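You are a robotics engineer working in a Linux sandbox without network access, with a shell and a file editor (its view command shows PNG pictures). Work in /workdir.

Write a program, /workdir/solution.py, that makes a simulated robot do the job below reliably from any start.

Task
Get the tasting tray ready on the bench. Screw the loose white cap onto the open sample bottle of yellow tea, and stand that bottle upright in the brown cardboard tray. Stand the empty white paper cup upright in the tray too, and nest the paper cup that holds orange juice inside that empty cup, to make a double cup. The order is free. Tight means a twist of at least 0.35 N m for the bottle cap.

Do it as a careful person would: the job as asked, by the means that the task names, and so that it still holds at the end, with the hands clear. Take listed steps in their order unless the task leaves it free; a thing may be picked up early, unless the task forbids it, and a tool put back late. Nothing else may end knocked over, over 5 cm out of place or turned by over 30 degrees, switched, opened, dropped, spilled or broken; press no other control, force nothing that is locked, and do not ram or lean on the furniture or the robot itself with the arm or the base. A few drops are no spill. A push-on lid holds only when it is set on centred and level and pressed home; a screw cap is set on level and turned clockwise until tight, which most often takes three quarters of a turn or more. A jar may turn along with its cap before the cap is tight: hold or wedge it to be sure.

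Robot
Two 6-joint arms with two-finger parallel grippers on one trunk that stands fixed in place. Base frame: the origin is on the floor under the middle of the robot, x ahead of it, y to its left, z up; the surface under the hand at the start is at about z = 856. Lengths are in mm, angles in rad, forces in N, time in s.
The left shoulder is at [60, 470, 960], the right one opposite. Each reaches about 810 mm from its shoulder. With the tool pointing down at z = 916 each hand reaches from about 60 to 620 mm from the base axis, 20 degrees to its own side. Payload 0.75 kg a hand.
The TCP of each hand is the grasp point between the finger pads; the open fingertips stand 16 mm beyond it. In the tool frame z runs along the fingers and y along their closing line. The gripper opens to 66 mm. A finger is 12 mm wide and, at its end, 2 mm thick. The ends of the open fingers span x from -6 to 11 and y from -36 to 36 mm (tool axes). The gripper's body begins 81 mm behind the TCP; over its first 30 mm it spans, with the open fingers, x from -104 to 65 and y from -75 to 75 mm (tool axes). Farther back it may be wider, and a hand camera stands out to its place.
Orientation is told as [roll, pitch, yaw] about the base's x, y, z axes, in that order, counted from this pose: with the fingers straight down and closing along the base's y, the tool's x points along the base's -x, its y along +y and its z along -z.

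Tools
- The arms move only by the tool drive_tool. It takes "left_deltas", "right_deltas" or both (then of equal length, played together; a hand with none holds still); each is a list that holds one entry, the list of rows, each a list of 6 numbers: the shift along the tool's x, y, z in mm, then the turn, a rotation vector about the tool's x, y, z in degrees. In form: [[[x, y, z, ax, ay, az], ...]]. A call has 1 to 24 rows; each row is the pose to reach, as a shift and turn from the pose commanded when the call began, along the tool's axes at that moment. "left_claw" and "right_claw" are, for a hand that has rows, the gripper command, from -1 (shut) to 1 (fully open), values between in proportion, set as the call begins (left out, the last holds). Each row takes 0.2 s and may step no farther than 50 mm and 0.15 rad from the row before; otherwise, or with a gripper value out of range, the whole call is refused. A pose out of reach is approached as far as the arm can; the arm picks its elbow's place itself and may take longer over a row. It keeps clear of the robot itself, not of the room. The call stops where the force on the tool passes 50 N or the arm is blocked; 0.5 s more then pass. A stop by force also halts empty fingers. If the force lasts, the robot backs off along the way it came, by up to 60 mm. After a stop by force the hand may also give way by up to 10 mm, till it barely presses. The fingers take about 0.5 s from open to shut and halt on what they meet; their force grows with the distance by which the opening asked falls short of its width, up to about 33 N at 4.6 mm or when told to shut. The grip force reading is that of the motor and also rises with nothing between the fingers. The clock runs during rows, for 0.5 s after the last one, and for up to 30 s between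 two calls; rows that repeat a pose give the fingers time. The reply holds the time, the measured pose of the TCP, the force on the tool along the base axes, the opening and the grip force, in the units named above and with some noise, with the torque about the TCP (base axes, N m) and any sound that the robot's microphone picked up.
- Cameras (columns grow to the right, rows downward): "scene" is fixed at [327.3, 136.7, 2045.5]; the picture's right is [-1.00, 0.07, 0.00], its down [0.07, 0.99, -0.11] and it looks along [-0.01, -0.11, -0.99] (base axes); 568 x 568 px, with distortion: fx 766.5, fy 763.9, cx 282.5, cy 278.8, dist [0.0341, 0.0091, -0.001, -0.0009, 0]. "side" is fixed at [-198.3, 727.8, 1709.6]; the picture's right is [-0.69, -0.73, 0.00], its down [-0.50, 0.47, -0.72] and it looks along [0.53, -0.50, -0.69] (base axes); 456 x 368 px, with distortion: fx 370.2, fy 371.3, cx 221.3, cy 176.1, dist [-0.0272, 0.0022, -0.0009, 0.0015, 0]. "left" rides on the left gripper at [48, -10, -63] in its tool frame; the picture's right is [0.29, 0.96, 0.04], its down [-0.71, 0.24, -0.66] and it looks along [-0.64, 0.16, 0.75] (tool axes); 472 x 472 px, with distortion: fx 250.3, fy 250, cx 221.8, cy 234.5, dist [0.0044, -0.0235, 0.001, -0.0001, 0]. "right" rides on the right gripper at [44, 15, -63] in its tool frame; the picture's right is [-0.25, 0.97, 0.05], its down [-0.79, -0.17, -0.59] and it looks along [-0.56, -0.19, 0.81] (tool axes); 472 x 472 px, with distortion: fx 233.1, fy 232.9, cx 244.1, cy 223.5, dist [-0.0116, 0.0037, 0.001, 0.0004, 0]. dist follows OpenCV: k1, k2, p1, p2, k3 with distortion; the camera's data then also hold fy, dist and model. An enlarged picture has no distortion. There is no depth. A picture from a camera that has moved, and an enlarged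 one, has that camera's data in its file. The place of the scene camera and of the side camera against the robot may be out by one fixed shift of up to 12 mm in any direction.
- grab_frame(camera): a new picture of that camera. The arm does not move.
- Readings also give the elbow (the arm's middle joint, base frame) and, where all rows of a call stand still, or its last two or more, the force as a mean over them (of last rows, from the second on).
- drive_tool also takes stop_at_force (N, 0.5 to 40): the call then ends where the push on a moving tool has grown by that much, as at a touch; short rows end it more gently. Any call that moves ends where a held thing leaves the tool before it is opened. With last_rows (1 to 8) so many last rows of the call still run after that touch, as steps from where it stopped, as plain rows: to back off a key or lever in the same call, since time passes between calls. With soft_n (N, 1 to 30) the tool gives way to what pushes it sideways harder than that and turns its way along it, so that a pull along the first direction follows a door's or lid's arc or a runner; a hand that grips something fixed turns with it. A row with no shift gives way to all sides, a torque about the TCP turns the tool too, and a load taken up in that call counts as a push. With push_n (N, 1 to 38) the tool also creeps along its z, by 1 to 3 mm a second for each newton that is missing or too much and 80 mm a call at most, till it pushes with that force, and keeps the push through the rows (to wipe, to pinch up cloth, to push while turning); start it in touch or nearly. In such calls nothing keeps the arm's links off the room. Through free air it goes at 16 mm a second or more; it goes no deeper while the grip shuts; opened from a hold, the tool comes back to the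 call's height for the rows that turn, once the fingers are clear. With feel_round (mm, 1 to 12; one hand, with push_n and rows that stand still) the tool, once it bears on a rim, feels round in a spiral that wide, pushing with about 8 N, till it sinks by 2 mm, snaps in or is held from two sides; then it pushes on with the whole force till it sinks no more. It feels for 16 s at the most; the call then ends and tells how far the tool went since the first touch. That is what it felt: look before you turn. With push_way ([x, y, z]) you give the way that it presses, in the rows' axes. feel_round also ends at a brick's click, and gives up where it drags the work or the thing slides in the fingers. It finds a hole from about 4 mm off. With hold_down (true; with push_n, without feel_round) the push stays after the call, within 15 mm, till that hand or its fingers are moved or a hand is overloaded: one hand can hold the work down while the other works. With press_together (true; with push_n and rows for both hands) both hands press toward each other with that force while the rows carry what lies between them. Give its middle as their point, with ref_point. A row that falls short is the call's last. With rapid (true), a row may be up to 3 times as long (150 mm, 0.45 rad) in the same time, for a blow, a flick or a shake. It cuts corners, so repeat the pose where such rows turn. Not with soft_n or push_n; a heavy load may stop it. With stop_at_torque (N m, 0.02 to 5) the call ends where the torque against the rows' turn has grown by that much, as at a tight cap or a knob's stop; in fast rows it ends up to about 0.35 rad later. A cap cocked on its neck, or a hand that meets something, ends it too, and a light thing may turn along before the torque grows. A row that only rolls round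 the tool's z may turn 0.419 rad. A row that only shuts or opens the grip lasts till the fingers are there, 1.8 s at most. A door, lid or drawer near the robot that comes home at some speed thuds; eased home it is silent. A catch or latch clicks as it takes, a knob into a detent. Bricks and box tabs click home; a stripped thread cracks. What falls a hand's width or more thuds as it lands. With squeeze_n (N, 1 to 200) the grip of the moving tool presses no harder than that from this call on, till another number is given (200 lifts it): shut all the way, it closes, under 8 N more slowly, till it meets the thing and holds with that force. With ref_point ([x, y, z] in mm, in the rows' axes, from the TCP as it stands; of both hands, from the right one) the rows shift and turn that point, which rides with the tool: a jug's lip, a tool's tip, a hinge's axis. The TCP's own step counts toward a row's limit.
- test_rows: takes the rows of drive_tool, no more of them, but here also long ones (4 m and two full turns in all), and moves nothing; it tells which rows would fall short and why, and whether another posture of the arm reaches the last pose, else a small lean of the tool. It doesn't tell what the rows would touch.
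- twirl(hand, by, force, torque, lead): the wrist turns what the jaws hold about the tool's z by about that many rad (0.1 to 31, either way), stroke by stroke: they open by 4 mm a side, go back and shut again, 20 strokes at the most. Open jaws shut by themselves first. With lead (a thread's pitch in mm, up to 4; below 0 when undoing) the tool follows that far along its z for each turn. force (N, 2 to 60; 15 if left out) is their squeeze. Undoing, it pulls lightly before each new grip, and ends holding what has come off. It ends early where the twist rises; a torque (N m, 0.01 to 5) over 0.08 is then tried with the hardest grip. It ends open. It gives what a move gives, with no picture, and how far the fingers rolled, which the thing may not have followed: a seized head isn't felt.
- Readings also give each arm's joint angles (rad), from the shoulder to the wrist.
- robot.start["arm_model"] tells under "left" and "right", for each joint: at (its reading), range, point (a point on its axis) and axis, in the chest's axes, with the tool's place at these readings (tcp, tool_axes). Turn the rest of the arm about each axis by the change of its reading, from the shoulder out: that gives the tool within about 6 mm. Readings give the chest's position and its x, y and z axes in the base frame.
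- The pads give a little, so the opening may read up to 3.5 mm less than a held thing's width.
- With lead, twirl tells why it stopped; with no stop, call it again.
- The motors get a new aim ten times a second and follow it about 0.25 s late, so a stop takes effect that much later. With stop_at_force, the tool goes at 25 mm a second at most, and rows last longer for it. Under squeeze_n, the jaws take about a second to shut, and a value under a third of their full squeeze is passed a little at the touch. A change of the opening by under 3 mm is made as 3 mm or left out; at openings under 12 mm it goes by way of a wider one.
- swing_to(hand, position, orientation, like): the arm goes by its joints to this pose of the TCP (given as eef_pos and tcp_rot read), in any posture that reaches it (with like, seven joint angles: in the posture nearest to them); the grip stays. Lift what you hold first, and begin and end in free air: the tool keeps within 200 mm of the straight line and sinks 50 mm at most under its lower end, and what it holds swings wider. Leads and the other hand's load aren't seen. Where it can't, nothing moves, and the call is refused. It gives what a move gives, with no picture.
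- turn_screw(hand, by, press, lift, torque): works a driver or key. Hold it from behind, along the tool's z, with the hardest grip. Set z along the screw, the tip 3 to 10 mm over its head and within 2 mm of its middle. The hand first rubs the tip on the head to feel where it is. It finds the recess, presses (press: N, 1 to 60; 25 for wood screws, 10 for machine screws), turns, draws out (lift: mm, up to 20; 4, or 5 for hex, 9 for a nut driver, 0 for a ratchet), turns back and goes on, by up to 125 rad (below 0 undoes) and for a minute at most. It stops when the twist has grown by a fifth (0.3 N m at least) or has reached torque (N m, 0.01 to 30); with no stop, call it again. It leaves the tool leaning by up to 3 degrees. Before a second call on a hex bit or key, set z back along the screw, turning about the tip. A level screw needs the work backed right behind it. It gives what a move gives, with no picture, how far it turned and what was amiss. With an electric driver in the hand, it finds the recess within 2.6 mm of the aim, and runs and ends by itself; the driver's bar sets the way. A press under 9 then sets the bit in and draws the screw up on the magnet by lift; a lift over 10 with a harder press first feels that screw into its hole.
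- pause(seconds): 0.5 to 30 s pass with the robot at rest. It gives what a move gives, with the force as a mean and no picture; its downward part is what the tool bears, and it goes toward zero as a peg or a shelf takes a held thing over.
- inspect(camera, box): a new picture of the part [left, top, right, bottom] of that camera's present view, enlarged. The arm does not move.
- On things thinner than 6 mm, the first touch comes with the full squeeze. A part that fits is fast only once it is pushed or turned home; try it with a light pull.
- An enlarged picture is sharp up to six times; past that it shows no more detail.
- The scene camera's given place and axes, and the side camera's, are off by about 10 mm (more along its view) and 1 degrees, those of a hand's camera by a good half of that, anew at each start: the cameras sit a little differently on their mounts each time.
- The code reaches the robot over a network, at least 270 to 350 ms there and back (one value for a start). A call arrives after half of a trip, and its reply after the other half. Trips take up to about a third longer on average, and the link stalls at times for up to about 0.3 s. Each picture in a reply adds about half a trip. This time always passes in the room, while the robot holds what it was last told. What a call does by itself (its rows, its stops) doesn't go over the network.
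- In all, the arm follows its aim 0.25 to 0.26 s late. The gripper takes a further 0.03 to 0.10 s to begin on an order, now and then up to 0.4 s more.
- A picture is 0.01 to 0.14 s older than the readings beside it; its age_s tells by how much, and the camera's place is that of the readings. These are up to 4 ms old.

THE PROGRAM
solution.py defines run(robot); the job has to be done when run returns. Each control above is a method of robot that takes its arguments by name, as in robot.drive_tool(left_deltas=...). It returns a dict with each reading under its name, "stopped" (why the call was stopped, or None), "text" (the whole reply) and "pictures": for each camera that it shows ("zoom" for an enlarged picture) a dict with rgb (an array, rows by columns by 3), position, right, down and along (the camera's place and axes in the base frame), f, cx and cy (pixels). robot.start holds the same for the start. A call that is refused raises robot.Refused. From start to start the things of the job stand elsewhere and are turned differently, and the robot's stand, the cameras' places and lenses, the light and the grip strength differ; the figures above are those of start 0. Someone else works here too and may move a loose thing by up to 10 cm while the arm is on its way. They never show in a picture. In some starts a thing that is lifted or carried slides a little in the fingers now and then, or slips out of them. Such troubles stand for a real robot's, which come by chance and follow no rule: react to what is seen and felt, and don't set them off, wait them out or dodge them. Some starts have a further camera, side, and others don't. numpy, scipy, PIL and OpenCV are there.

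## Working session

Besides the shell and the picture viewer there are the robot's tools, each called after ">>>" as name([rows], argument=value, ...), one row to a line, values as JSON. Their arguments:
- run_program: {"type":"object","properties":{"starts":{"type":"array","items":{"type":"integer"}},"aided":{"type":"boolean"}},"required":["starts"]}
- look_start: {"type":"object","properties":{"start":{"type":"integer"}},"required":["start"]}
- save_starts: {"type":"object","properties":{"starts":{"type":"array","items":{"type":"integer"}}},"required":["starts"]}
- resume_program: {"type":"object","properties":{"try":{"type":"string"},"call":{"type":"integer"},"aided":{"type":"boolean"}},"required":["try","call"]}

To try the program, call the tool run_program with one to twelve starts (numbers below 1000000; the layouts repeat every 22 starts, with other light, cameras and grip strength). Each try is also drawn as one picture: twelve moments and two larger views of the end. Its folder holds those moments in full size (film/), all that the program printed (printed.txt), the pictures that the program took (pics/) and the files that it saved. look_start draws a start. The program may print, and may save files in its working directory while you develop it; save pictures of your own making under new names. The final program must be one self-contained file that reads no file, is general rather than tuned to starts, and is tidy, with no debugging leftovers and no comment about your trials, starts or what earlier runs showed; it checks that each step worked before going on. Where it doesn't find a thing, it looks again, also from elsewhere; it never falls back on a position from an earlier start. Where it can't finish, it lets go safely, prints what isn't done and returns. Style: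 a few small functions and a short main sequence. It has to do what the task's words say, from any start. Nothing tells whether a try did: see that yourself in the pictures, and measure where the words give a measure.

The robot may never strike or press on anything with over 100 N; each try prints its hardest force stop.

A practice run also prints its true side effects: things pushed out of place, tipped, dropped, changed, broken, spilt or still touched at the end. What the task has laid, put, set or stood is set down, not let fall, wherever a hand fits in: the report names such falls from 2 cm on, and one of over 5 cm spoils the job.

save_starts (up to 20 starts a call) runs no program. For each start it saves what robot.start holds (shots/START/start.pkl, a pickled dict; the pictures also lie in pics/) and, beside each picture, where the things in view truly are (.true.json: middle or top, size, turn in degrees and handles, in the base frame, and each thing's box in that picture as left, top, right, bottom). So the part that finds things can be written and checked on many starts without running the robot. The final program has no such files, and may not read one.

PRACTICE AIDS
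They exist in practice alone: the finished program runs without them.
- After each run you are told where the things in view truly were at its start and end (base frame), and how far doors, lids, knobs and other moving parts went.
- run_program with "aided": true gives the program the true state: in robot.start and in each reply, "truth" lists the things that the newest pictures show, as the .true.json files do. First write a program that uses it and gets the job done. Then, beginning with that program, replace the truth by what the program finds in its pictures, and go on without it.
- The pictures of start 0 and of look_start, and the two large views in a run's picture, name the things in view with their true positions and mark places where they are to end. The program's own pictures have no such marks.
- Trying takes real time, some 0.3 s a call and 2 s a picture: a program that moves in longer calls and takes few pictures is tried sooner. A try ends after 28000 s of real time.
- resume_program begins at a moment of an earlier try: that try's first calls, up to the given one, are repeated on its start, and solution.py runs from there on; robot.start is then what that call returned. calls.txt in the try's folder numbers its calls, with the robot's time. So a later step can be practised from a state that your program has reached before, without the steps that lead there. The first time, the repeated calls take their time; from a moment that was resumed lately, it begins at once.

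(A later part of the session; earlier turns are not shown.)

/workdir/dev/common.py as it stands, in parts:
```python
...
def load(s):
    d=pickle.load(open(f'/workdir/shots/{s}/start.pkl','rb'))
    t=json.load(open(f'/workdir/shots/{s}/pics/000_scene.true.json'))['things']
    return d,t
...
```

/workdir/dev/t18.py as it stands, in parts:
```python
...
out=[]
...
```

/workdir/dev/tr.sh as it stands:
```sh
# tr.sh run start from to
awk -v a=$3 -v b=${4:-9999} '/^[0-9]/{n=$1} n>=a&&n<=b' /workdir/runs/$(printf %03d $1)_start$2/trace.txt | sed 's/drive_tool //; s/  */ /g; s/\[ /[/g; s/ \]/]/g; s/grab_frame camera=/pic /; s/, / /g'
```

```bash
cd /workdir && cat src/d_job.py src/z_dev.py
```

```text
def measure_bench(bench, arms, views):
    """Calibrate the arms, and find the bench's height, by the cap that lies on it, and its front edge."""
    matches = calibrate(arms, views)
    note("matches", matches); np.save("err.npy", [arm.errors for arm in arms])
    require(matches > 300, "the pictures did not fit together")
    top = best_circle(views, CAP, WORK_MIDDLE + (ROUGH_BENCH + CAP.mark) * UP, WORK_REACH, 2, (-12, -4, 4, 12))[0]
    top, vote = best_circle(views[::2], CAP, top, 8, 0.5, np.arange(-7, 7.1, 0.5))
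    note("level vote %.2f" % vote)
    require(vote > CAP.sure, "the cap was not found")
    bench.level = top[2] - CAP.mark
    bench.front = find_front(views, bench.level)


def look_around(bench, arms, outward):
    """Find the tray and the things anew."""
    def spot(thing):
        foot = find(bench, views, thing, WORK_MIDDLE, WORK_REACH)
        if foot is not None:
            bench.feet[thing] = foot
        return foot is not None

    views = survey(arms, outward)
    if bench.front is None:
        measure_bench(bench, arms, views)
    bench.tray = find_tray(views, bench.level)
    bench.feet.clear()
    spot(BOTTLE if spot(CAP) else CAPPED)
    if not spot(DOUBLE):
        spot(EMPTY), spot(JUICE)
    note(bench.level, np.array(bench.front) * [100, 1], bench.tray[0], bench.tray[2])


def locate(bench, arm, thing):
    """Look again, from close by, where a thing stands."""
    foot = find(bench, [arm.look()], thing, bench.feet[thing], 14)
    require(foot is not None, f"the {thing.name} is not where it was expected")
    note("moved", foot - bench.feet[thing])
    bench.feet[thing] = foot
    return foot


def travel(bench, arm, place, axes):
    """Up, across and down: as low as leaves room for the hand and for what it carries."""
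    (here, now), load = arm.pose(), arm.load
    parts, spin = np.linspace(0, 1, 16)[:, None], Rotation.from_matrix(now.T @ axes).as_rotvec(degrees=True)
    body = HAND @ (now @ turn(parts * spin)).transpose(0, 2, 1)
    if load:
        rim = turn(np.arange(0, 360, 30)[:, None] * UP) @ [load.radius, 0, -load.hold - load.ahead]
        body = np.concatenate([body, np.tile(rim, (len(parts), 1, 1))], 1)
    for level in min(here[2], place[2]) + np.arange(0, 220, 5):
        start, end = (np.r_[point[:2], max(point[2], level)] for point in (here, place))
        if bench.gap((start + parts * (end - start))[:, None] + body - 10 * UP, load) > 14:
            break
    if start[2] > here[2] + 2:
        arm.lift(start[2] - here[2])
    if np.linalg.norm(spin) > 120 and abs(arm["joint angles"][-1]) > 1:
        arm.roll(0, 8 if load else 23)
    arm.move(end, axes, 15 if load else 25)
    if end[2] > place[2] + 2:
        arm.nudge(end, axes, (3, 3, 10))
    if load: arm.look()  # dev
    arm.move(place, axes, 10)


def park(bench, arm):
    place = np.array([280, 360 * arm.sign, bench.level + 235])
    if np.linalg.norm(arm.pose()[0] - place) > 50:
        travel(bench, arm, place, arm.facing(place, 0))


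def above(thing, foot, axes):
    """Where the hand waits over a thing."""
    return grip_place(thing, foot, axes) + (thing.height - thing.hold + 45) * UP


def pick(bench, arm, thing, axes):
    travel(bench, arm, above(thing, bench.feet[thing], axes), axes)
    arm.approach(grip_place(thing, locate(bench, arm, thing), axes), axes, (38, 22, 8))
    arm.look()  # dev
    arm.grip(thing)
    arm.look()  # dev
    note("offset", arm.pose()[1].T @ (bench.feet[thing] + thing.hold * UP - arm.pose()[0]))
    arm.load, arm.taken_with = thing, axes
    arm.lift(30)
    arm.check_grip(thing)
    arm.look()  # dev


def lower(arm, foot, axes, stops=(20, 6)):
    """Set down what the hand carries, and draw the hand off it."""
    thing = arm.load
    arm.approach(grip_place(thing, foot, axes), axes, stops, slack=(1.5, 1.5, 1))
    arm.check_grip(thing)
    arm.look()  # dev
    arm.release()
    arm.move(above(thing, foot, axes) + 10 * UP, axes, 8)


def put(bench, arm, foot, axes):
    thing = arm.load
    travel(bench, arm, grip_place(thing, foot, axes) + 30 * UP, axes)
    lower(arm, foot, axes)
    bench.feet[thing] = foot
    locate(bench, arm, thing)


def carry(bench, arm, thing, goal):
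    take, leave = plan_carry(bench, arm, thing, goal, 85 if bench.outside_tray(goal) < 0 else 45)
    pick(bench, arm, thing, take)
    put(bench, arm, goal, leave)


def nest(bench, arm):
    take, leave = plan_carry(bench, arm, JUICE, bench.feet[EMPTY] + NESTED * UP, 75, EMPTY)
    pick(bench, arm, JUICE, take)
    aside = 40 * unit(leave[:, 0] * LEVEL) - 65 * leave[:, 1]  # so that the one cup does not hide the other
    travel(bench, arm, grip_place(JUICE, bench.feet[EMPTY], leave) + 95 * UP + aside, leave)
    foot = locate(bench, arm, EMPTY)
    arm.move(grip_place(JUICE, foot, leave) + 95 * UP, leave, 10)
    lower(arm, foot + NESTED * UP, leave, (62, 48, 20, 6))
    del bench.feet[EMPTY], bench.feet[JUICE]
    bench.feet[DOUBLE] = foot
    locate(bench, arm, DOUBLE)


def steady(bench, right, bottle):
    """Hold the standing bottle by its body."""
    axes = right.facing(bench.feet[bottle], 45)
    travel(bench, right, bench.feet[bottle] + 215 * UP - 70 * unit(axes[:, 2] * LEVEL), axes)
    place = locate(bench, right, bottle) + STEADY_HEIGHT * UP
    axes = plan_steady(bench, right, bench.feet[bottle])[1]
    start = place - STEADY_RUN * axes[:, 2]
    right.swing(start + 90 * UP - 40 * axes[:, 2], axes)
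    right.move(start + 50 * UP, axes, 10)
    right.move(start, axes, 6)
    right.nudge(start, axes, (2, 2, 3))
    right.approach(place, axes, (36, 20, 7), axes[:, 2], (1.5, 1.5, 4))
    right.grip(bottle)


def leave_bottle(bench, right):
    place, axes = right.pose()
    right.move(place + 45 * UP, axes, 8)
    right.move(place + 100 * UP - (STEADY_RUN + 40) * axes[:, 2], axes, 12)
    place = np.array([300, -150, bench.level + 240])
    right.swing(place, right.facing(place, 20))


def seat_cap(bench, left, axes):
    """Lower the cap over the neck. Where it lands on the rim, feel round for the way in."""
    over = grip_place(CAP, bench.feet[BOTTLE] + (BOTTLE.height + 35) * UP, axes)
    aside = 20 * axes[:, 0]  # so that the cap does not hide the neck
    travel(bench, left, over + aside, turn(180 * UP) @ axes)
    from_one_side = locate(bench, left, BOTTLE)
    left.roll(WOUND, 13)
    left.move(over - aside, axes, 10)
    bench.feet[BOTTLE] = (from_one_side + locate(bench, left, BOTTLE)) / 2
    on_rim = grip_place(CAP, bench.feet[BOTTLE] + BOTTLE.height * UP, axes)
    left.approach(on_rim + 3 * UP, axes, (24, 7), slack=(0.7, 0.7, 2.5))
    left.check_grip(CAP)
    left.look()  # dev
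    for search in ({}, {"feel_round": 4}, {"feel_round": 7}):
        left.drive(STILL * 8, push_n=6, **search)
        left.look()  # dev
        note('sunk', on_rim - left.pose()[0])
        if left.pose()[0][2] < on_rim[2] - 6:
            del bench.feet[CAP]
            bench.feet[CAPPED], left.load = bench.feet.pop(BOTTLE), None
            return
    raise Unfinished("the cap did not go onto the neck")


def ease_tight(left):
    """Turn on in small steps till the wrist feels the full twist."""
    for _ in range(14):
        left.drive([[0, 0, 0, 0, 0, 2.5]] * 2)
        if left["wrist_torque"][2] > TWIST:
            return True
    return False


def screw_down(left, place):
    """Run the cap down stroke by stroke. A stroke's stop springs back, so the last degrees are eased in."""
    for _ in range(5):
        stopped = left.roll(-WOUND, 13, push_n=4, stop_at_torque=0.4)["stopped"]
        left.look()  # dev
        left.release()
        left.roll(WOUND)
        left.nudge(place, left.pose()[1], (1.2, 1.2, 3))
        left.grip(CAP)
        if stopped and ease_tight(left):
            left.look()  # dev
            return
    raise Unfinished("the cap did not come tight")


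def double_cups(bench, left, right):
    outer = DOUBLE if DOUBLE in bench.feet else EMPTY
    if not bench.in_tray(outer):
        carry(bench, right, outer, plan_tray(bench, left, right)[0])
    if outer is EMPTY:
        nest(bench, right)


def close_bottle(bench, left, right):
    bottle = CAPPED if CAPPED in bench.feet else BOTTLE
    meeting = plan_meeting(bench, left, right, bottle)
    if bottle is BOTTLE and (np.linalg.norm(meeting - bench.feet[CAP]) < 110 or
                             best_swivel(bench, left, CAP, bench.feet[CAP], 0, 80, BOTTLE)[0] > 1.5):
        carry(bench, left, CAP, plan_aside(bench, left, meeting))
    if np.linalg.norm(meeting - bench.feet[bottle]) > 0:
        carry(bench, left, bottle, meeting)
    if bottle is BOTTLE:
        pick(bench, left, CAP, best_swivel(bench, left, CAP, bench.feet[CAP], 0, 80)[1])
    park(bench, left)
    steady(bench, right, bottle)
    axes = left.facing(meeting, 0, WOUND)
    on_neck = (CAPPED.height - CAP.height) * UP
    if bottle is BOTTLE:
        seat_cap(bench, left, axes)
    else:
        travel(bench, left, above(CAPPED, bench.feet[CAPPED], axes), axes)
        left.approach(grip_place(CAP, locate(bench, left, CAPPED) + on_neck, axes), axes, (22, 8))
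        left.grip(CAP)
    screw_down(left, grip_place(CAP, bench.feet[CAPPED] + on_neck, axes))
    bench.tight = True


def stand_bottle(bench, left, right):
    require(bench.tight, "its cap is not tight")
    carry(bench, left, CAPPED, plan_tray(bench, left, right)[1])


def clear_hands(bench, arms):
    """Let go and draw both hands back. What one still carries goes back to where it was taken."""
    for arm in arms:
        if not (arm.load and arm.holds(arm.load)):
            arm.release()
        if arm.pose()[1][2, 2] > -0.3:  # only the hand round the bottle lies level
            leave_bottle(bench, arm)
        if arm.load in (None, CAP):
            park(bench, arm)
    for arm in arms:
        if arm.load:
            put(bench, arm, bench.feet[arm.load], arm.taken_with)
            park(bench, arm)


WOUND, TWIST = 150, 0.55
STEPS = [("the cups are not doubled in the tray", lambda bench: bench.in_tray(DOUBLE), double_cups),
         ("the cap is not tight on the bottle", lambda bench: bench.tight, close_bottle),
         ("the bottle does not stand in the tray", lambda bench: bench.in_tray(CAPPED), stand_bottle)]


def tried(action, *args):
    try:
        action(*args)
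    except Unfinished as trouble:
        print("setback:", trouble); note("TROUBLE", trouble)
        return False
    return True


def run(robot):
    readings, bench = dict(robot.start), Bench()
    arms = [Arm(robot, side, readings) for side in ("left", "right")]
    for attempt in range(6):
        if not tried(look_around, bench, arms, 30 * (attempt % 3)):
            continue
        if all(done(bench) for _, done, _ in STEPS):
            break
        for _, done, step in STEPS:
            if not done(bench) and not tried(step, bench, *arms) & tried(clear_hands, bench, arms):
                break
    for missing, done, _ in STEPS:
        if not done(bench):
            print("not done:", missing)


import pickle as _pk, time as _tm
np.set_printoptions(suppress=True, precision=1, linewidth=200)
class _Proxy:
    def __init__(s, r):
        s._r = r; s.seen = set(); s.start = r.start; s.Refused = r.Refused; s.log = [('start', {}, r.start)]; s.f = open('trace.txt', 'w')
    def __getattr__(s, n):
        def f(**kw):
            rep = getattr(s._r, n)(**kw); s.log.append((n, kw, dict(rep)))
            h = kw.get('hand') or ('left' if 'left_deltas' in kw else 'right' if 'right_deltas' in kw else None)
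            a = {k: ((len(v[0]), np.array(v[0][-1])) if k.endswith('deltas') else np.round(v, 2) if isinstance(v, (float, list)) else v) for k, v in kw.items()}
            line = f"{len(s.log) - 1} {rep.get('time', '')} {n} " + ' '.join(f'{k}={v[0]}x{v[1]}' if k.endswith('deltas') else f'{k}={v}' for k, v in a.items()).replace('_deltas=', ' ')
            if h and h + '_force' in rep: line += f" -> {rep[h + '_eef_pos']} F{rep[h + '_force']} Tz{rep[h + '_wrist_torque'][2]} w{rep[h + '_grip_width']} g{rep[h + '_grip_force']}"
            if n not in ('grab_frame', 'inspect'):
                line += ''.join(' !! ' + l for l in rep['text'].split('\n') if not l.startswith(('time', 'left_', 'right_', 'chest', 'left joints', 'right joints')))
                if rep.get('stopped'): line += ' STOP ' + str(rep['stopped'])
            print(line, file=s.f, flush=True)
            for x in (rep.get('truth') or []) if n == 'grab_frame' else []:
                if x['name'] in ('tea sample bottle', 'paper tasting cup', 'cardboard delivery tray') or (x['name'] == 'bottle cap' and x['centre'][1] < 420 and x['centre'][0] < 560):
                    t = f"   T {x['name'].split()[-1]} {[int(c) for c in x['centre']]} yaw {x.get('yaw')} tilt {x.get('tilt')} foot {x['foot_top_z'][0]}"
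                    if t not in s.seen: s.seen.add(t); print(t, file=s.f, flush=True)
            return rep
        return f
def note(*a):
    print('   #', *a, file=_P.f, flush=True)
def _wrap(name):
    g = getattr(Arm, name)
    def f(self, place, *a, **k):
        r = g(self, place, *a, **k); note(name, 'err', self.pose()[0] - place, 'q', self['joint angles'][4:]); return r
    setattr(Arm, name, f)
_wrap('move'); _wrap('nudge')
def _say(name):
    g = globals()[name]
    def f(*a, **k):
        note('==', name, *[x.name for x in a if isinstance(x, Thing)])
        if isinstance(a[0], Bench): _B[len(_P.log) - 1] = dict(a[0].__dict__, feet={t.name: f for t, f in a[0].feet.items()})
        return g(*a, **k)
    globals()[name] = f
for _n in ('pick', 'lower', 'travel', 'steady', 'seat_cap', 'screw_down', 'leave_bottle', 'clear_hands', 'look_around'): _say(_n)
_run = run; _B = {}
def run(robot):
    global _P
    _P = _Proxy(robot)
    try: _run(_P)
    finally: _pk.dump(_P.log, open('log.pkl', 'wb')); _pk.dump(_B, open('bench.pkl', 'wb'))
```

```bash
cd /workdir && cat dev/x.sh && cat dev/e9.py && ls dev | tr '\n' ' ' && ls -d */ && ls tries 2>/dev/null | tail -20 | tr '\n' ' '
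```

```text
# x.sh experiment.py : build a dev program
cd /workdir; cat src/[a-y]_*.py dev/h.py dev/$1 src/z_dev.py > solution.py; python -c "exec(open('solution.py').read())"
def run(robot):
    arms=again(robot,'021_start41'); left,right=arms; bench=bench_at('021_start41',100)
    def z():
        T=robot.grab_frame(camera='right')['truth']; c=sorted([x for x in T if x['name']=='paper tasting cup'],key=lambda x:x['centre'][2]); t=[x for x in T if 'cardboard' in x['name']]
        return np.r_[c[0]['centre'][:2],c[0]['yaw'],c[-1]['tilt']].astype(int)
    p0,R=right.pose(); del bench.feet[JUICE]; bench.feet[DOUBLE]=bench.feet.pop(EMPTY)
    right.lift(70); carry(bench,right,DOUBLE,np.array([350,-340,bench.level])); R=right.pose()[1]
    p0=grip_place(JUICE,locate(bench,right,DOUBLE)+NESTED*UP,R); right.approach(p0,R,(38,22,8))
    z0=a=z(); robot.pause(seconds=.6)
    for name,dz,slow in PLAN:
        seat=p0+np.r_[(a-z0)[:2],0]; right.nudge(seat,R,(1.5,1.5,1.5)); right.grip(JUICE); w=right['grip_width']
        if dz: right.nudge(right.pose()[0]+dz*UP,R,(1,1,.5))
        right.release(); robot.pause(seconds=2); b=z(); d=b-a; a=b
        print(name,'.' if np.abs(d[:2]).max()<=2 and abs(d[2])<8 else d,end=' ')
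        if b[3]>3: break
PLAN=[('f',0,0)]*6+[('+2',2,0)]*8+[('-3',-3,0)]*5+[('+5',5,0)]*8
b.sh base.py cal1.py common.py e1.py e10.py e11.py e12.py e13.py e2.py e3.py e4.py e5.py e6.py e7.py e8.py e9.py ed.py fitmodel.py h.png h.py held.py joint.pkl m0.png m12.png m18.png m6.png pl.py rp.py sfm.py show.py sum.py t1.py t10.py t11.py t12.py t13.py t14.py t15.py t16.py t17.py t18.py t19.py t2.py t20.py t21.py t22.py t23.py t24.py t3.py t4.py t5.py t6.py t7.py t8.py t9.py toy.py tr.sh trays.pkl v.png v1.png x.sh dev/
pics/
runs/
shots/
src/
start0/
```

```bash
cd /workdir && cat dev/h.py && ls runs | tr '\n' ' ' && python - <<'E'
import json
T=json.load(open('shots/0/pics/000_scene.true.json')) if __import__('os').path.exists('shots/0/pics/000_scene.true.json') else None
if T is None:
    import glob; f=glob.glob('shots/0/**/*scene*.true.json',recursive=True)[0]; T=json.load(open(f))
for x in (T if isinstance(T,list) else T.get('things',T)):
    if 'cup' in str(x): print(x)
E
```

```text
def mv(arm, place, axes, pace=20):
    r = arm.move(place, axes, pace)
    here, now = arm.pose()
    note('err', here - place, Rotation.from_matrix(now @ axes.T).as_rotvec(degrees=True))
    return r
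def tr(robot, cam='scene'):
    t = robot.grab_frame(camera=cam)['truth']
    for x in t:
        if x['name'] in ('tea sample bottle', 'paper tasting cup') or (x['name'] == 'bottle cap' and x['centre'][1] < 420 and x['centre'][0] < 600): note(x['name'], *[f'{k}={v}' for k, v in x.items() if k not in ('box', 'name', 'size')])
    return t
STILL = [[0] * 6]
def begin(robot):
    readings = dict(robot.start)
    left, right = arms = [Arm(robot, s, readings) for s in ("left", "right")]
    views = survey(arms); calibrate(arms, views); np.save('err.npy', [a.errors for a in arms])
    cap, s = best_circle(views[::2], CAP, np.r_[WORK_MIDDLE, ROUGH_BENCH + CAP.height], WORK_REACH, 2, (-8, 0, 8))
    cap, s = best_circle(views[::2], CAP, cap, 8, .5, np.arange(-7, 8)); bench = cap[2] - CAP.height
    ring, s = best_circle(views[::2], BOTTLE, np.r_[WORK_MIDDLE, bench + BOTTLE.height], WORK_REACH, 1.25)
    ring, s = best_circle(views[::2], BOTTLE, ring, 4, .5, np.arange(-3, 4))
    note(cap, ring, bench)
    return left, right, views, cap, ring, bench
def again(robot, run):
    import pickle
    L = pickle.load(open(f'/workdir/runs/{run}/log.pkl', 'rb')); robot.start = {**L[0][2], **robot.start}
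    readings = dict(robot.start); readings.update(robot.pause(seconds=.5))
    arms = [Arm(robot, s, readings) for s in ("left", "right")]
    for a, e in zip(arms, np.load(f'/workdir/runs/{run}/err.npy')): a.errors = e
    np.save('err.npy', [a.errors for a in arms]); robot.log[0] = ('start', {}, robot.start)
    return arms
def bench_at(run, n):
    import pickle
    B = pickle.load(open(f'/workdir/runs/{run}/bench.pkl', 'rb')); d = dict(B[max(k for k in B if k <= n)])
    names = {t.name: t for t in globals().values() if isinstance(t, Thing)}
    bench = Bench(); feet = d.pop('feet'); bench.__dict__.update(d); bench.feet.update({names[k]: v for k, v in feet.items()})
    return bench
003_start2 004_start2 004_start3 004_start7 004_start8 005_start3 006_start0 006_start1 006_start10 006_start11 006_start13 006_start14 006_start16 006_start19 006_start4 006_start5 006_start6 006_start9 007_start0 008_start1 009_start1 010_start1 011_start1 011_start5 011_start9 012_start1 012_start9 013_start3 013_start9 014_start3 015_start3 015_start9 016_start9 017_start9 018_start9 019_start1 019_start12 019_start3 019_start9 020_start1 021_start22 021_start24 021_start26 021_start27 021_start35 021_start38 021_start41 021_start43 022_start24 023_start24 024_start41 025_start24 026_start24 027_start41 028_start41 029_start41 030_start41 031_start41 032_start41 {'name': 'paper tasting cup', 'centre': [326.0, -186.0, 889.0], 'size': [59.0, 58.0, 66.0], 'yaw': 69.0, 'tilt': 0, 'foot_top_z': [856.0, 923.0], 'box': [239, 111, 273, 136]}
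{'name': 'paper tasting cup', 'centre': [495.0, -265.0, 889.0], 'size': [59.0, 58.0, 66.0], 'yaw': 23.0, 'tilt': 0, 'foot_top_z': [856.0, 923.0], 'box': [123, 67, 162, 113]}
```

```bash
cd /workdir && cat dev/show.py && sh dev/tr.sh 027 41 112 134 | cut -c1-210
```

```text
import sys; sys.path.insert(0,'/workdir/dev')
from common import *
# show.py run start from to [cols size cams]
a=sys.argv; L=pickle.load(open(glob.glob(f'/workdir/runs/{int(a[1]):03d}_start{a[2]}')[0]+'/log.pkl','rb')); ims=[]
for i,(n,k,r) in enumerate(L):
    if int(a[3])<=i<=int(a[4]) and n in('grab_frame','inspect') and (len(a)<8 or k['camera'] in a[7]):
        im=list(r['pictures'].values())[0]['rgb']; im=np.ascontiguousarray(im[::-1,::-1] if k['camera'] in('left','right') else im); cv2.putText(im,f'{i}{k["camera"][0]}',(5,28),0,1,(255,0,0),2); ims.append(im)
sheet(ims,int(a[5]) if len(a)>5 else 5,size=int(a[6]) if len(a)>6 else 320)awk: fatal: cannot open file `/workdir/runs/023_start41/trace.txt' for reading: No such file or directory
```

```bash
cd /workdir && sh dev/tr.sh 27 41 0 45 | cut -c1-200 | grep -v '# move\|# nudge'; python dev/show.py 27 41 0 40 4 380
```

```text
1 174.5 pause seconds=0.5
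 # plan juice cup [(np.float64(0.0) 15)]
 # == pick juice cup
 # == travel
2 175.9 right 2x[-5.1 1.5 -22.5 0. -1.4 -0.] -> [464.5 -156.0 994.5] F[-1.6 -1.5 -9.6] Tz-0.01 w66.0 g0.1
3 178.9 right 11x[237.4 -85.6 -42.5 3.8 -1.9 15.9] -> [331.4 -368.1 984.1] F[12.0 5.2 1.5] Tz-0.03 w66.0 g0.0
4 180.5 right 3x[-1.4 6.1 -3.3 1.9 0.7 0.9] -> [325.2 -365.4 983.5] F[1.4 0.1 -8.7] Tz-0.04 w66.0 g0.0
5 181.8 right 2x[3.6 -0.6 10.4 -0.4 0.7 0.1] -> [327.1 -364.2 982.9] F[3.2 2.5 8.1] Tz0.01 w66.0 g0.1
6 pic right
 T bottle [498 171 942] yaw -78.0 tilt 0 foot 868.0
 T cup [465 -151 906] yaw -89.0 tilt 0 foot 873.0
 T cup [327 -366 902] yaw 50.0 tilt 0 foot 868.0
 T tray [448 -122 898] yaw -13.0 tilt 0 foot 868.0
 T cap [414 34 877] yaw -82.0 tilt 0 foot 868.0
 # find juice cup [335. -369.2 932.5] vote 0.71 views 1
7 184.2 right 4x[5.5 -1.9 18.3 -0.2 1.3 0.2] -> [326.3 -364.4 965.5] F[0.6 1.6 7.1] Tz0.08 w66.0 g0.0
8 185.6 right 3x[3.8 -2.3 17. 0.1 0.2 0.1] -> [327.7 -365.9 947.5] F[0.6 1.6 6.5] Tz0.08 w66.0 g0.0
9 187.2 right 3x[3.6 -0.1 13. 0.3 0.1 0.1] -> [327.3 -366.3 934.1] F[1.8 -0.4 7.2] Tz0.04 w66.0 g0.0
10 188.8 right 3x[1.7 -0.7 7.8 0.3 0. 0.3] -> [327.8 -366.3 925.4] F[4.2 -0.8 5.6] Tz-0.03 w66.0 g0.0
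11 pic right
12 192.3 squeeze_n=5.5 right 4x[0. 0. 0. 0. 0. 0.] right_claw=-1.0 -> [326.7 -365.7 924.3] F[0.2 -1.5 3.6] Tz0.01 w47.3 g3.5
13 pic right
 T cup [327 -366 902] yaw 49.0 tilt 0 foot 868.0
 # offset [-0.8 -1.4 -1.5]
14 194.5 right 4x[-13.3 1.9 -39.1 0. -1.8 -0.1] -> [327.0 -366.3 953.9] F[1.3 -1.7 -11.4] Tz-0.03 w47.2 g2.7
15 pic right
 T cup [327 -367 932] yaw 49.0 tilt 0 foot 898.0
 # == travel
16 199.1 right 15x[-193.8 87.1 -13.7 -4.8 2.2 -17.4] -> [473.1 -226.5 1029.3] F[-15.3 -9.9 -8.0] Tz-0.06 w47.2 g2.7
17 pic right
 T cup [473 -225 1006] yaw 65.0 tilt 1 foot 972.0
18 200.9 right 2x[1.3 -2.3 -15. -0.6 -2.9 -1.3] -> [474.0 -226.8 1031.3] F[18.9 10.3 5.1] Tz0.02 w47.2 g3.6
19 pic right
 T cup [474 -225 1007] yaw 67.0 tilt 1 foot 974.0
 # find empty cup [472.7 -151.3 937.] vote 0.82 views 1
20 204.0 right 8x[-38.7 63.1 34.7 -0.3 2.2 0.3] -> [467.3 -152.0 1024.8] F[-17.2 -12.8 -10.1] Tz-0.01 w47.2 g3.2
21 pic right
 T cup [467 -148 1001] yaw 66.0 tilt 1 foot 967.0
22 205.8 right 2x[4. -0. 8.3 0.2 0.5 -0.1] -> [467.5 -151.4 1021.9] F[3.0 1.7 7.1] Tz0.06 w47.2 g3.1
23 207.2 right 3x[2.4 0.6 -6.9 0.1 -2.2 -0.4] -> [465.8 -152.6 1008.4] F[18.6 12.6 4.1] Tz0.05 w47.2 g3.4
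24 209.3 right 6x[10.6 -5.4 52.1 -0.4 2.7 0.6] -> [467.1 -150.4 975.3] F[2.4 3.3 6.2] Tz0.0 w47.2 g2.9
25 210.6 right 2x[-1. -1.6 -3.8 -0. 0.1 -0.1] -> [466.1 -153.5 973.5] F[-17.3 -11.4 -5.2] Tz-0.04 w47.2 g2.7
26 211.9 right 2x[-1. 3. -8.7 0.2 -3.2 0.3] -> [468.1 -152.0 966.9] F[19.0 13.3 1.4] Tz0.05 w47.2 g3.0
27 213.6 right 4x[9.1 -2.4 30.5 0.1 2.7 0.2] -> [467.5 -151.4 956.5] F[5.0 2.8 7.9] Tz0.01 w47.3 g3.2
28 214.9 right 2x[-2. -3. -4.8 0. 0.1 -0.1] -> [467.0 -152.8 955.7] F[-10.3 -5.4 -2.8] Tz-0.06 w47.2 g2.8
29 216.2 right 2x[-0.5 0.1 -1.9 -0. 0.1 0.] -> [466.7 -153.7 957.1] F[-16.8 -11.8 -5.2] Tz-0.05 w47.2 g2.6
30 pic right
 T cup [467 -151 906] yaw -85.0 tilt 0 foot 872.0
 T cup [466 -150 934] yaw 66.0 tilt 0 foot 900.0
31 218.0 right 1x[0. 0. 0. 0. 0. 0.] right_claw=1.0 -> [466.8 -153.6 957.4] F[-17.3 -10.5 -3.7] Tz-0.03 w66.0 g0.1
32 221.9 pause seconds=3
33 pic right
 T cup [467 -151 906] yaw -84.0 tilt 0 foot 873.0
 T cup [467 -151 930] yaw 67.0 tilt 0 foot 897.0
34 223.8 right 2x[-3.7 0.9 -18.7 -0.1 -2.9 -0.1] -> [467.9 -153.7 962.0] F[14.1 11.7 0.1] Tz0.04 w66.0 g0.1
35 225.1 right 2x[1.1 -0.3 4.2 0. -0.3 -0.] -> [468.9 -153.1 958.9] F[16.9 13.6 1.0] Tz0.07 w66.0 g0.0
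36 226.4 right 2x[2.8 -0.2 0.8 -0. 0.7 -0.] -> [467.1 -154.7 957.2] F[18.3 13.3 1.0] Tz-0.05 w66.0 g0.1
37 229.4 squeeze_n=5.5 right 4x[0. 0. 0. 0. 0. 0.] right_claw=-1.0 -> [466.9 -155.6 958.2] F[11.9 8.6 0.7] Tz-0.03 w48.6 g5.9
38 231.1 right 4x[-10.5 1.9 -36.5 0.2 -1.4 0.] -> [466.3 -156.9 987.5] F[-1.1 -0.6 -10.1] Tz-0.02 w47.7 g3.4
39 pic right
 T cup [466 -151 906] yaw -85.0 tilt 0 foot 873.0
 T cup [467 -151 959] yaw 66.0 tilt 1 foot 925.0
40 233.5 right 5x[10.2 0.6 49.2 -0.1 3.7 -0.5] -> [471.1 -152.0 963.6] F[4.1 2.5 6.2] Tz0.0 w47.7 g3.5
41 234.8 right 2x[1. 0.7 -4.1 -0.1 0.8 -0.1] -> [466.9 -154.3 961.9] F[-14.7 -11.0 -5.9] Tz-0.04 w47.7 g3.3
42 236.2 right 2x[-2.7 1.4 -14.4 0. -3.5 0.5] -> [468.0 -152.0 961.9] F[18.5 12.7 1.4] Tz0.06 w47.7 g3.4
43 237.5 right 2x[2.2 -3.8 3.6 0.1 0.1 -0.] -> [467.7 -153.4 958.4] F[17.4 14.2 1.8] Tz0.02 w47.8 g3.6
44 pic right
 T cup [468 -148 906] yaw -84.0 tilt 0 foot 873.0
 T cup [468 -148 930] yaw 67.0 tilt 1 foot 896.0
 T tray [449 -121 898] yaw -13.0 tilt 0 foot 868.0
45 239.5 right 1x[0. 0. 0. 0. 0. 0.] right_claw=1.0 -> [467.5 -153.7 959.3] F[16.8 13.7 2.8] Tz0.01 w65.7 g0.0
```

View /workdir/dev/v.png

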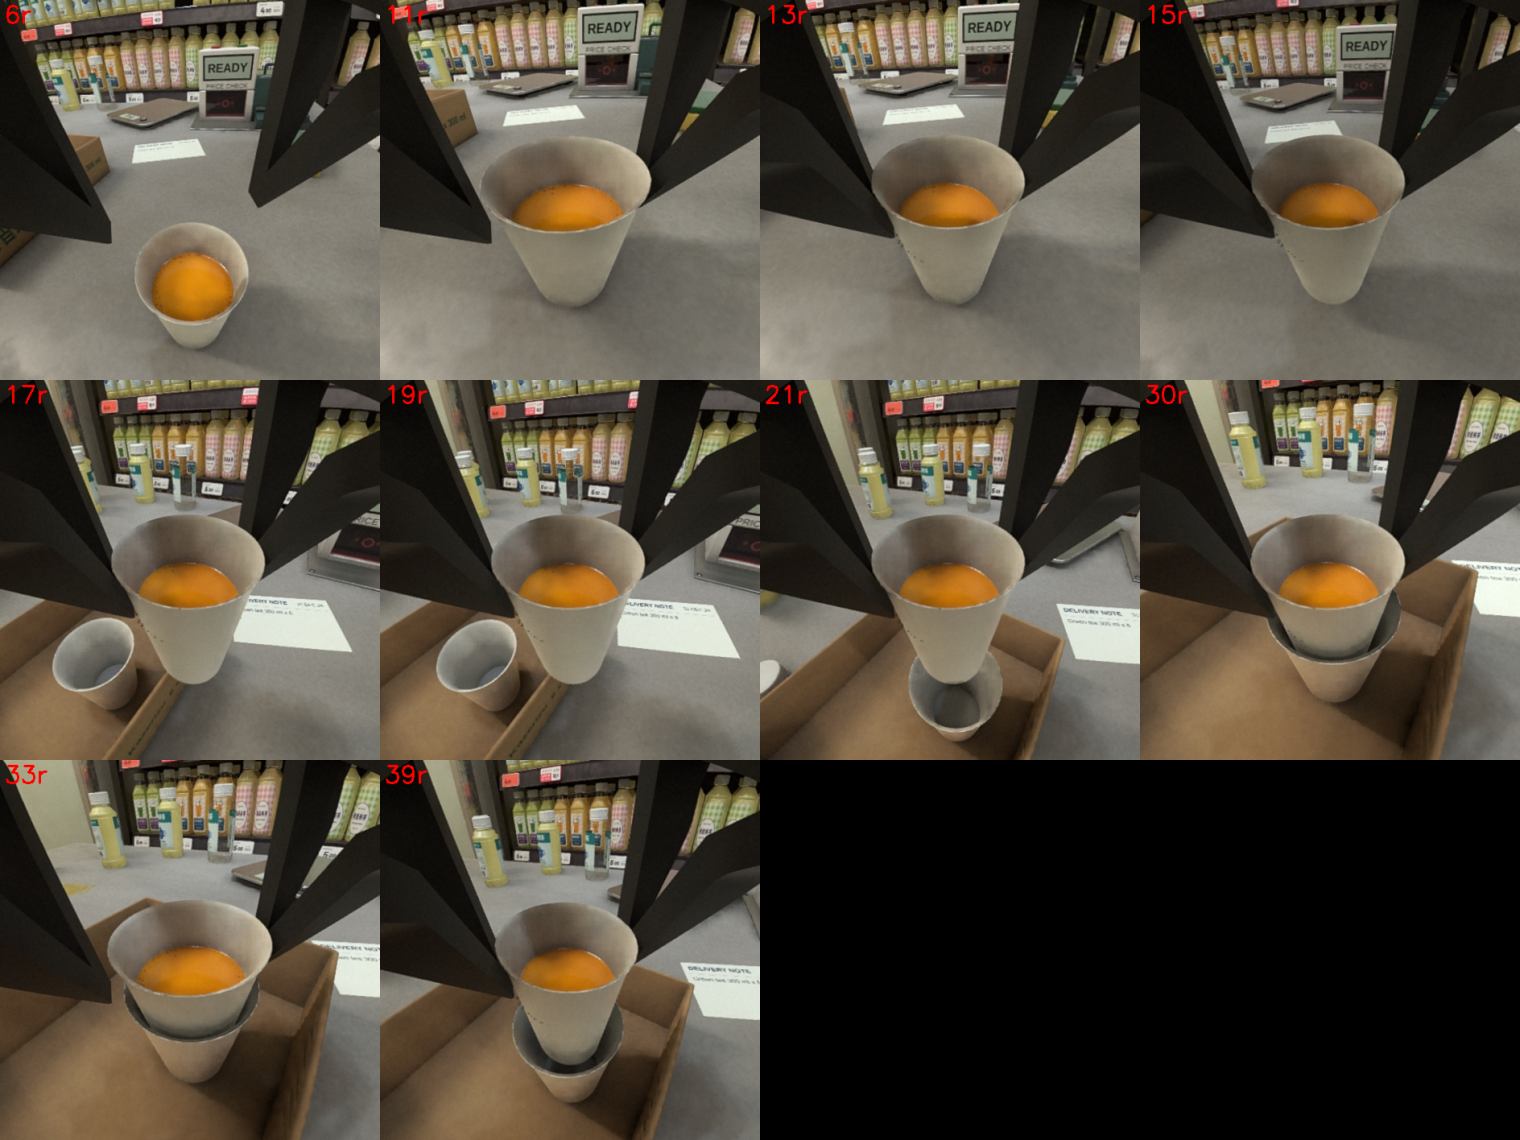

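```bash
cd /workdir && cat > dev/cups.py <<'E'
import sys,pickle,glob
import numpy as np
# cups.py run start from to : cup states per picture
a=sys.argv; L=pickle.load(open(glob.glob(f'/workdir/runs/{int(a[1]):03d}_start{a[2]}')[0]+'/log.pkl','rb')); t=0; last=None
for i,(n,k,r) in enumerate(L):
    t=r.get('time',t)
    if not int(a[3])<=i<=int(a[4]): continue
    if 'right_claw' in k: print(i,t,'claw',k['right_claw'],'w',r['right_grip_width'], [l for l in r['text'].split('\n') if 'sound' in l])
    c=sorted([x for x in r.get('truth') or [] if x['name']=='paper tasting cup'],key=lambda x:x['centre'][2])
    if n=='grab_frame' and c:
        s=' | '.join(f"{int(x['centre'][0])},{int(x['centre'][1])} f{int(x['foot_top_z'][0])} y{int(x['yaw'])} t{x['tilt']} s{[int(v) for v in x['size']]}" for x in c)
        if s!=last: print('  ',i,s)
        last=s
E
python dev/cups.py 28 41 0 200 | head -70
```

```text
   6 327,-366 f868 y50 t0 s[59, 58, 66] | 465,-151 f873 y-89 t0 s[59, 58, 66]
12 192.3 claw -1.0 w 47.5 []
   13 327,-366 f868 y49 t0 s[59, 58, 66] | 465,-151 f873 y-89 t0 s[59, 58, 66]
   15 465,-151 f873 y-89 t0 s[59, 58, 66] | 327,-367 f897 y49 t0 s[59, 58, 66]
   17 465,-151 f873 y-89 t0 s[59, 58, 66] | 473,-226 f971 y64 t1 s[59, 58, 66]
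   19 465,-151 f873 y-89 t0 s[59, 58, 66] | 474,-226 f973 y66 t1 s[59, 58, 66]
   21 465,-151 f873 y-89 t0 s[59, 58, 66] | 467,-149 f967 y66 t0 s[59, 58, 66]
   29 465,-151 f873 y-89 t0 s[59, 58, 66] | 465,-150 f908 y66 t1 s[59, 58, 66]
30 217.8 claw 0.5936363636363637 w 52.6 []
   34 467,-149 f873 y-87 t0 s[59, 58, 66] | 467,-149 f894 y65 t0 s[59, 58, 66]
35 226.8 claw 1.0 w 65.5 []
   37 485,-120 f872 y38 t2 s[59, 58, 66] | 485,-119 f897 y-169 t2 s[59, 58, 66]
40 239.7 claw -1.0 w 49.1 []
   42 494,-114 f873 y93 t0 s[59, 58, 66] | 494,-113 f923 y-114 t1 s[59, 58, 66]
   45 493,-113 f872 y100 t1 s[59, 58, 66] | 492,-114 f902 y-113 t1 s[59, 58, 66]
46 248.0 claw 0.6004545454545454 w 54.0 []
   51 497,-112 f872 y97 t0 s[59, 58, 66] | 497,-112 f893 y-110 t1 s[59, 58, 66]
52 261.3 claw 1.0 w 65.7 []
   54 497,-112 f873 y97 t0 s[59, 58, 66] | 497,-112 f897 y-110 t0 s[59, 58, 66]
61 278.2 claw -1.0 w 48.5 []
   63 496,-112 f873 y98 t0 s[59, 58, 66] | 497,-112 f931 y-110 t1 s[59, 58, 66]
   66 496,-112 f873 y97 t0 s[59, 58, 66] | 496,-113 f902 y-109 t3 s[59, 58, 66]
67 286.8 claw 0.6004545454545454 w 53.2 []
   71 497,-113 f873 y95 t0 s[59, 58, 66] | 497,-113 f894 y-112 t1 s[59, 58, 66]
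72 294.3 claw 1.0 w 65.7 []
   74 497,-113 f873 y95 t0 s[59, 58, 66] | 497,-113 f897 y-112 t0 s[59, 58, 66]
77 304.9 claw -1.0 w 48.9 []
   79 497,-113 f873 y95 t0 s[59, 58, 66] | 498,-113 f924 y-112 t0 s[59, 58, 66]
   83 499,-112 f872 y97 t1 s[59, 58, 66] | 499,-112 f898 y-111 t3 s[59, 58, 66]
84 316.0 claw 0.6168181818181817 w 54.5 []
   88 500,-112 f872 y95 t1 s[59, 58, 66] | 500,-112 f893 y-113 t1 s[59, 58, 66]
89 322.3 claw 1.0 w 66.0 []
   91 499,-112 f873 y95 t0 s[59, 58, 66] | 499,-112 f897 y-114 t0 s[59, 58, 66]
99 338.9 claw -1.0 w 56.8 []
   101 503,-110 f910 y89 t2 s[59, 58, 66] | 504,-109 f935 y-120 t3 s[59, 58, 66]
   104 500,-110 f884 y90 t0 s[59, 58, 66] | 501,-109 f909 y-118 t1 s[59, 58, 66]
105 348.4 claw 0.7259090909090908 w 57.9 []
   109 504,-110 f872 y100 t2 s[59, 58, 66] | 504,-110 f895 y-108 t1 s[59, 58, 66]
110 356.5 claw 1.0 w 66.0 []
   112 505,-108 f873 y-11 t0 s[59, 58, 66] | 505,-108 f897 y139 t0 s[59, 58, 66]
116 369.5 claw -1.0 w 47.8 []
   118 505,-109 f873 y-10 t0 s[59, 58, 66] | 506,-109 f931 y139 t1 s[59, 58, 66]
   125 507,-108 f872 y-7 t1 s[59, 58, 66] | 506,-107 f901 y139 t3 s[59, 58, 66]
126 383.3 claw 0.595 w 52.8 []
   130 508,-107 f873 y-9 t0 s[59, 58, 66] | 508,-106 f895 y141 t1 s[59, 58, 66]
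131 391.1 claw 1.0 w 66.0 []
   133 508,-107 f873 y-9 t0 s[59, 58, 66] | 508,-107 f897 y141 t0 s[59, 58, 66]
141 408.0 claw -1.0 w 48.8 []
   143 509,-106 f873 y-8 t0 s[59, 58, 66] | 511,-104 f930 y140 t1 s[59, 58, 66]
   147 507,-107 f873 y-7 t0 s[59, 58, 66] | 507,-107 f903 y141 t1 s[59, 58, 66]
148 418.3 claw 0.6004545454545454 w 53.2 []
   152 508,-106 f872 y-10 t0 s[59, 58, 66] | 508,-106 f893 y141 t1 s[59, 58, 66]
153 427.1 claw 1.0 w 66.0 []
   155 508,-106 f873 y-10 t0 s[59, 58, 66] | 508,-106 f897 y141 t0 s[59, 58, 66]
159 438.7 claw -1.0 w 50.3 []
   161 507,-107 f873 y-10 t0 s[59, 58, 66] | 507,-107 f926 y141 t1 s[59, 58, 66]
   164 507,-106 f873 y-11 t0 s[59, 58, 66] | 507,-106 f902 y142 t1 s[59, 58, 66]
165 447.1 claw 0.5977272727272727 w 53.0 []
   169 507,-106 f872 y-11 t0 s[59, 58, 66] | 507,-106 f893 y141 t1 s[59, 58, 66]
170 454.8 claw 1.0 w 66.0 []
   172 507,-106 f873 y-12 t0 s[59, 58, 66] | 507,-106 f897 y141 t0 s[59, 58, 66]
176 467.3 claw -1.0 w 48.6 []
   178 507,-106 f873 y-12 t0 s[59, 58, 66] | 507,-106 f924 y141 t0 s[59, 58, 66]
   181 508,-105 f873 y-10 t0 s[59, 58, 66] | 507,-105 f901 y142 t3 s[59, 58, 66]
182 476.0 claw 0.595 w 53.2 []
```

```bash
cd /workdir && for r in 027 029 030 031 032; do echo "== $r"; cat runs/${r}_start41/printed.txt | cut -c1-900 | head -20; grep -o 'squeeze_n=[0-9.]*' runs/${r}_start41/trace.txt | sort | uniq -c | tr '\n' ' '; done; ls runs/032_start41; python - <<'E'
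import pickle,glob
for d in sorted(glob.glob('/workdir/runs/019*')+glob.glob('/workdir/runs/021*')):
    L=pickle.load(open(d+'/log.pkl','rb')); out=[]
    for i,(n,k,r) in enumerate(L):
        c=sorted([x for x in r.get('truth') or [] if x['name']=='paper tasting cup'],key=lambda x:x['centre'][2])
        if n=='grab_frame' and len(c)==2 and abs(c[0]['centre'][0]-c[1]['centre'][0])<8 and abs(c[0]['centre'][1]-c[1]['centre'][1])<8:
            s=f"dz{int(c[1]['centre'][2]-c[0]['centre'][2])} y{int(c[0]['yaw'])} r{int((c[1]['yaw']-c[0]['yaw'])%360)}"
            if not out or out[-1]!=s: out.append(s)
    print(d[-11:],out[:5])
E
```

```text
== 027
0 [ 2  0  0  4  0  1  1 28  0  0  0] [ 2  0  0  5  0  2  0 24  0  0  0] up [ 0 53]
0 [ 3  3  0  5  0  3  3 24  1  1  1] [ 3  3  0  5  0  3  3 24  0  1  1] up [30 55]
1 [ 4  2  4 -2  2  4  3 29  2  1  1] [-15  -2   0 -43   0 -14  -2  25   1   1   0] up [ 0 69]
-1 [-15  -1   0 -46   1 -14  -2  22   2   0   0] [-22   3   0 -56   0 -22   2  21   3   0   1] up [ 0 44]
2 [-28   2   0 -54   1 -27   1  22   4  -3  -5] [-28   3   0 -54   0 -28   3  24   0  -3  -5] up [32 57]
-2 [-27   0   0 -53   2 -26   0  25   2  -2  -6] [-27   5   0 -56   0 -27   5  25   0  -2  -6] up [26 51]
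3 [-28   6   5 -53   1 -27   6  30   1  -2  -5] [-48  -5   1 216   3 -50  -5  26   4  -2  -6] up [ 0 65]
-3 [-42   0  -1 -91   0 -42   1  22   1  -7   3] [-42   0   0 -91   0 -42   1  24   1  -7   3] up [ 4 27]
Traceback (most recent call last):
  File "solution.py", line 953, in run
    try: _run(_P)
         ~~~~^^^^
  File "solution.py", line 903, in run
    right.approach(seat+dz*UP,leave,stops,slack=(1.5,1.5,1)); a=z()-z0; stops=(6,)
    ~~~~~~~~~~~~~~^^^^^^^^^^^^^^^^^^^^^^^^^^^^^^^^^^^^^^^^^^
  File "solution.py", line 206, in approach
      9 squeeze_n=5.5 == 029
f . f [  2   4 215   5] Traceback (most recent call last):
  File "<frozen runpy>", line 203, in _run_module_as_main
  File "<frozen runpy>", line 88, in _run_code
  File "solution.py", line 951, in run
    try: _run(_P)
         ~~~~^^^^
  File "solution.py", line 899, in run
    seat=p0+np.r_[(a-z0)[:2],0]; right.nudge(seat,R,(1.5,1.5,1.5)); right.grip(JUICE); w=right['grip_width']
                                                                    ~~~~~~~~~~^^^^^^^
  File "solution.py", line 235, in grip
    self.check_grip(thing)
    ~~~~~~~~~~~~~~~^^^^^^^
  File "solution.py", line 231, in check_grip
    require(self.holds(thing), f"the {thing.name} is not in the {self.side} hand")
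    ~~~~~~~^^^^^^^^^^^^^^^^^^^^^^^^^^^^^^^^^^^^^^^^^^^^^^^^^^^^^^^^^^^^^^^^^^^^^^^
  File "solution.py", line 36, in require
    raise Unfinished(trouble)
<run_path>.Unfinished: the juice cup is not in the right hand
      3 squeeze_n=5.5 == 030
s . s . s . s . s [  1   4 -17   0] s . s . s . s . s [ 33 -20  82  83] 
     10 squeeze_n=5.5 == 031
f [ 4 -4 -3  0] f . f . f . f . f . f . f . f . f . f . f . f . f . f . f . f . f . f . f . +2 . +2 [ 14   5 230   0] +2 [ 0 -4 11  0] +2 . +2 [ 2  1 -9  0] +2 . +2 [ 0 -8 20  1] +2 [-2 -3  6 -1] -3 . -3 [-5  9 -1  2] -3 [-4 -3  5  3] 
      1 squeeze_n=26      31 squeeze_n=5.5 == 032
f [10  7 -8  0] f . f [-64  27 281  83] 
      4 squeeze_n=5.5 bench.pkl
calls.txt
err.npy
film
film.png
log.pkl
pics
printed.txt
solution.py
trace.txt
/019_start1 ['dz100 y136 r246', 'dz80 y136 r246', 'dz29 y135 r248', 'dz25 y135 r249', 'dz25 y143 r250']
019_start12 ['dz103 y-140 r81', 'dz90 y-140 r81', 'dz34 y-140 r81', 'dz24 y-122 r79', 'dz25 y-122 r79']
/019_start3 ['dz98 y-26 r311', 'dz82 y-26 r311', 'dz31 y-25 r310', 'dz25 y131 r306']
/019_start9 ['dz99 y83 r75', 'dz90 y83 r75', 'dz33 y83 r74', 'dz25 y83 r74']
021_start22 ['dz100 y74 r333', 'dz84 y74 r333', 'dz30 y47 r0', 'dz24 y27 r0', 'dz25 y27 r0']
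021_start24 ['dz103 y88 r207', 'dz85 y88 r207', 'dz35 y88 r207', 'dz25 y-144 r212']
021_start26 ['dz100 y63 r217', 'dz86 y63 r217', 'dz32 y63 r216', 'dz25 y66 r213']
021_start27 ['dz95 y94 r11', 'dz85 y94 r12', 'dz30 y94 r12', 'dz26 y95 r12']
021_start35 ['dz96 y160 r82', 'dz79 y160 r83', 'dz102 y160 r79', 'dz85 y160 r79', 'dz98 y160 r75']
021_start38 ['dz96 y159 r216', 'dz86 y159 r214', 'dz32 y159 r214', 'dz25 y-156 r212']
021_start41 ['dz98 y-89 r154', 'dz89 y-89 r154', 'dz33 y-89 r155']
021_start43 ['dz104 y-164 r83', 'dz88 y-164 r84', 'dz34 y110 r174', 'dz24 y112 r177', 'dz25 y112 r177']
```

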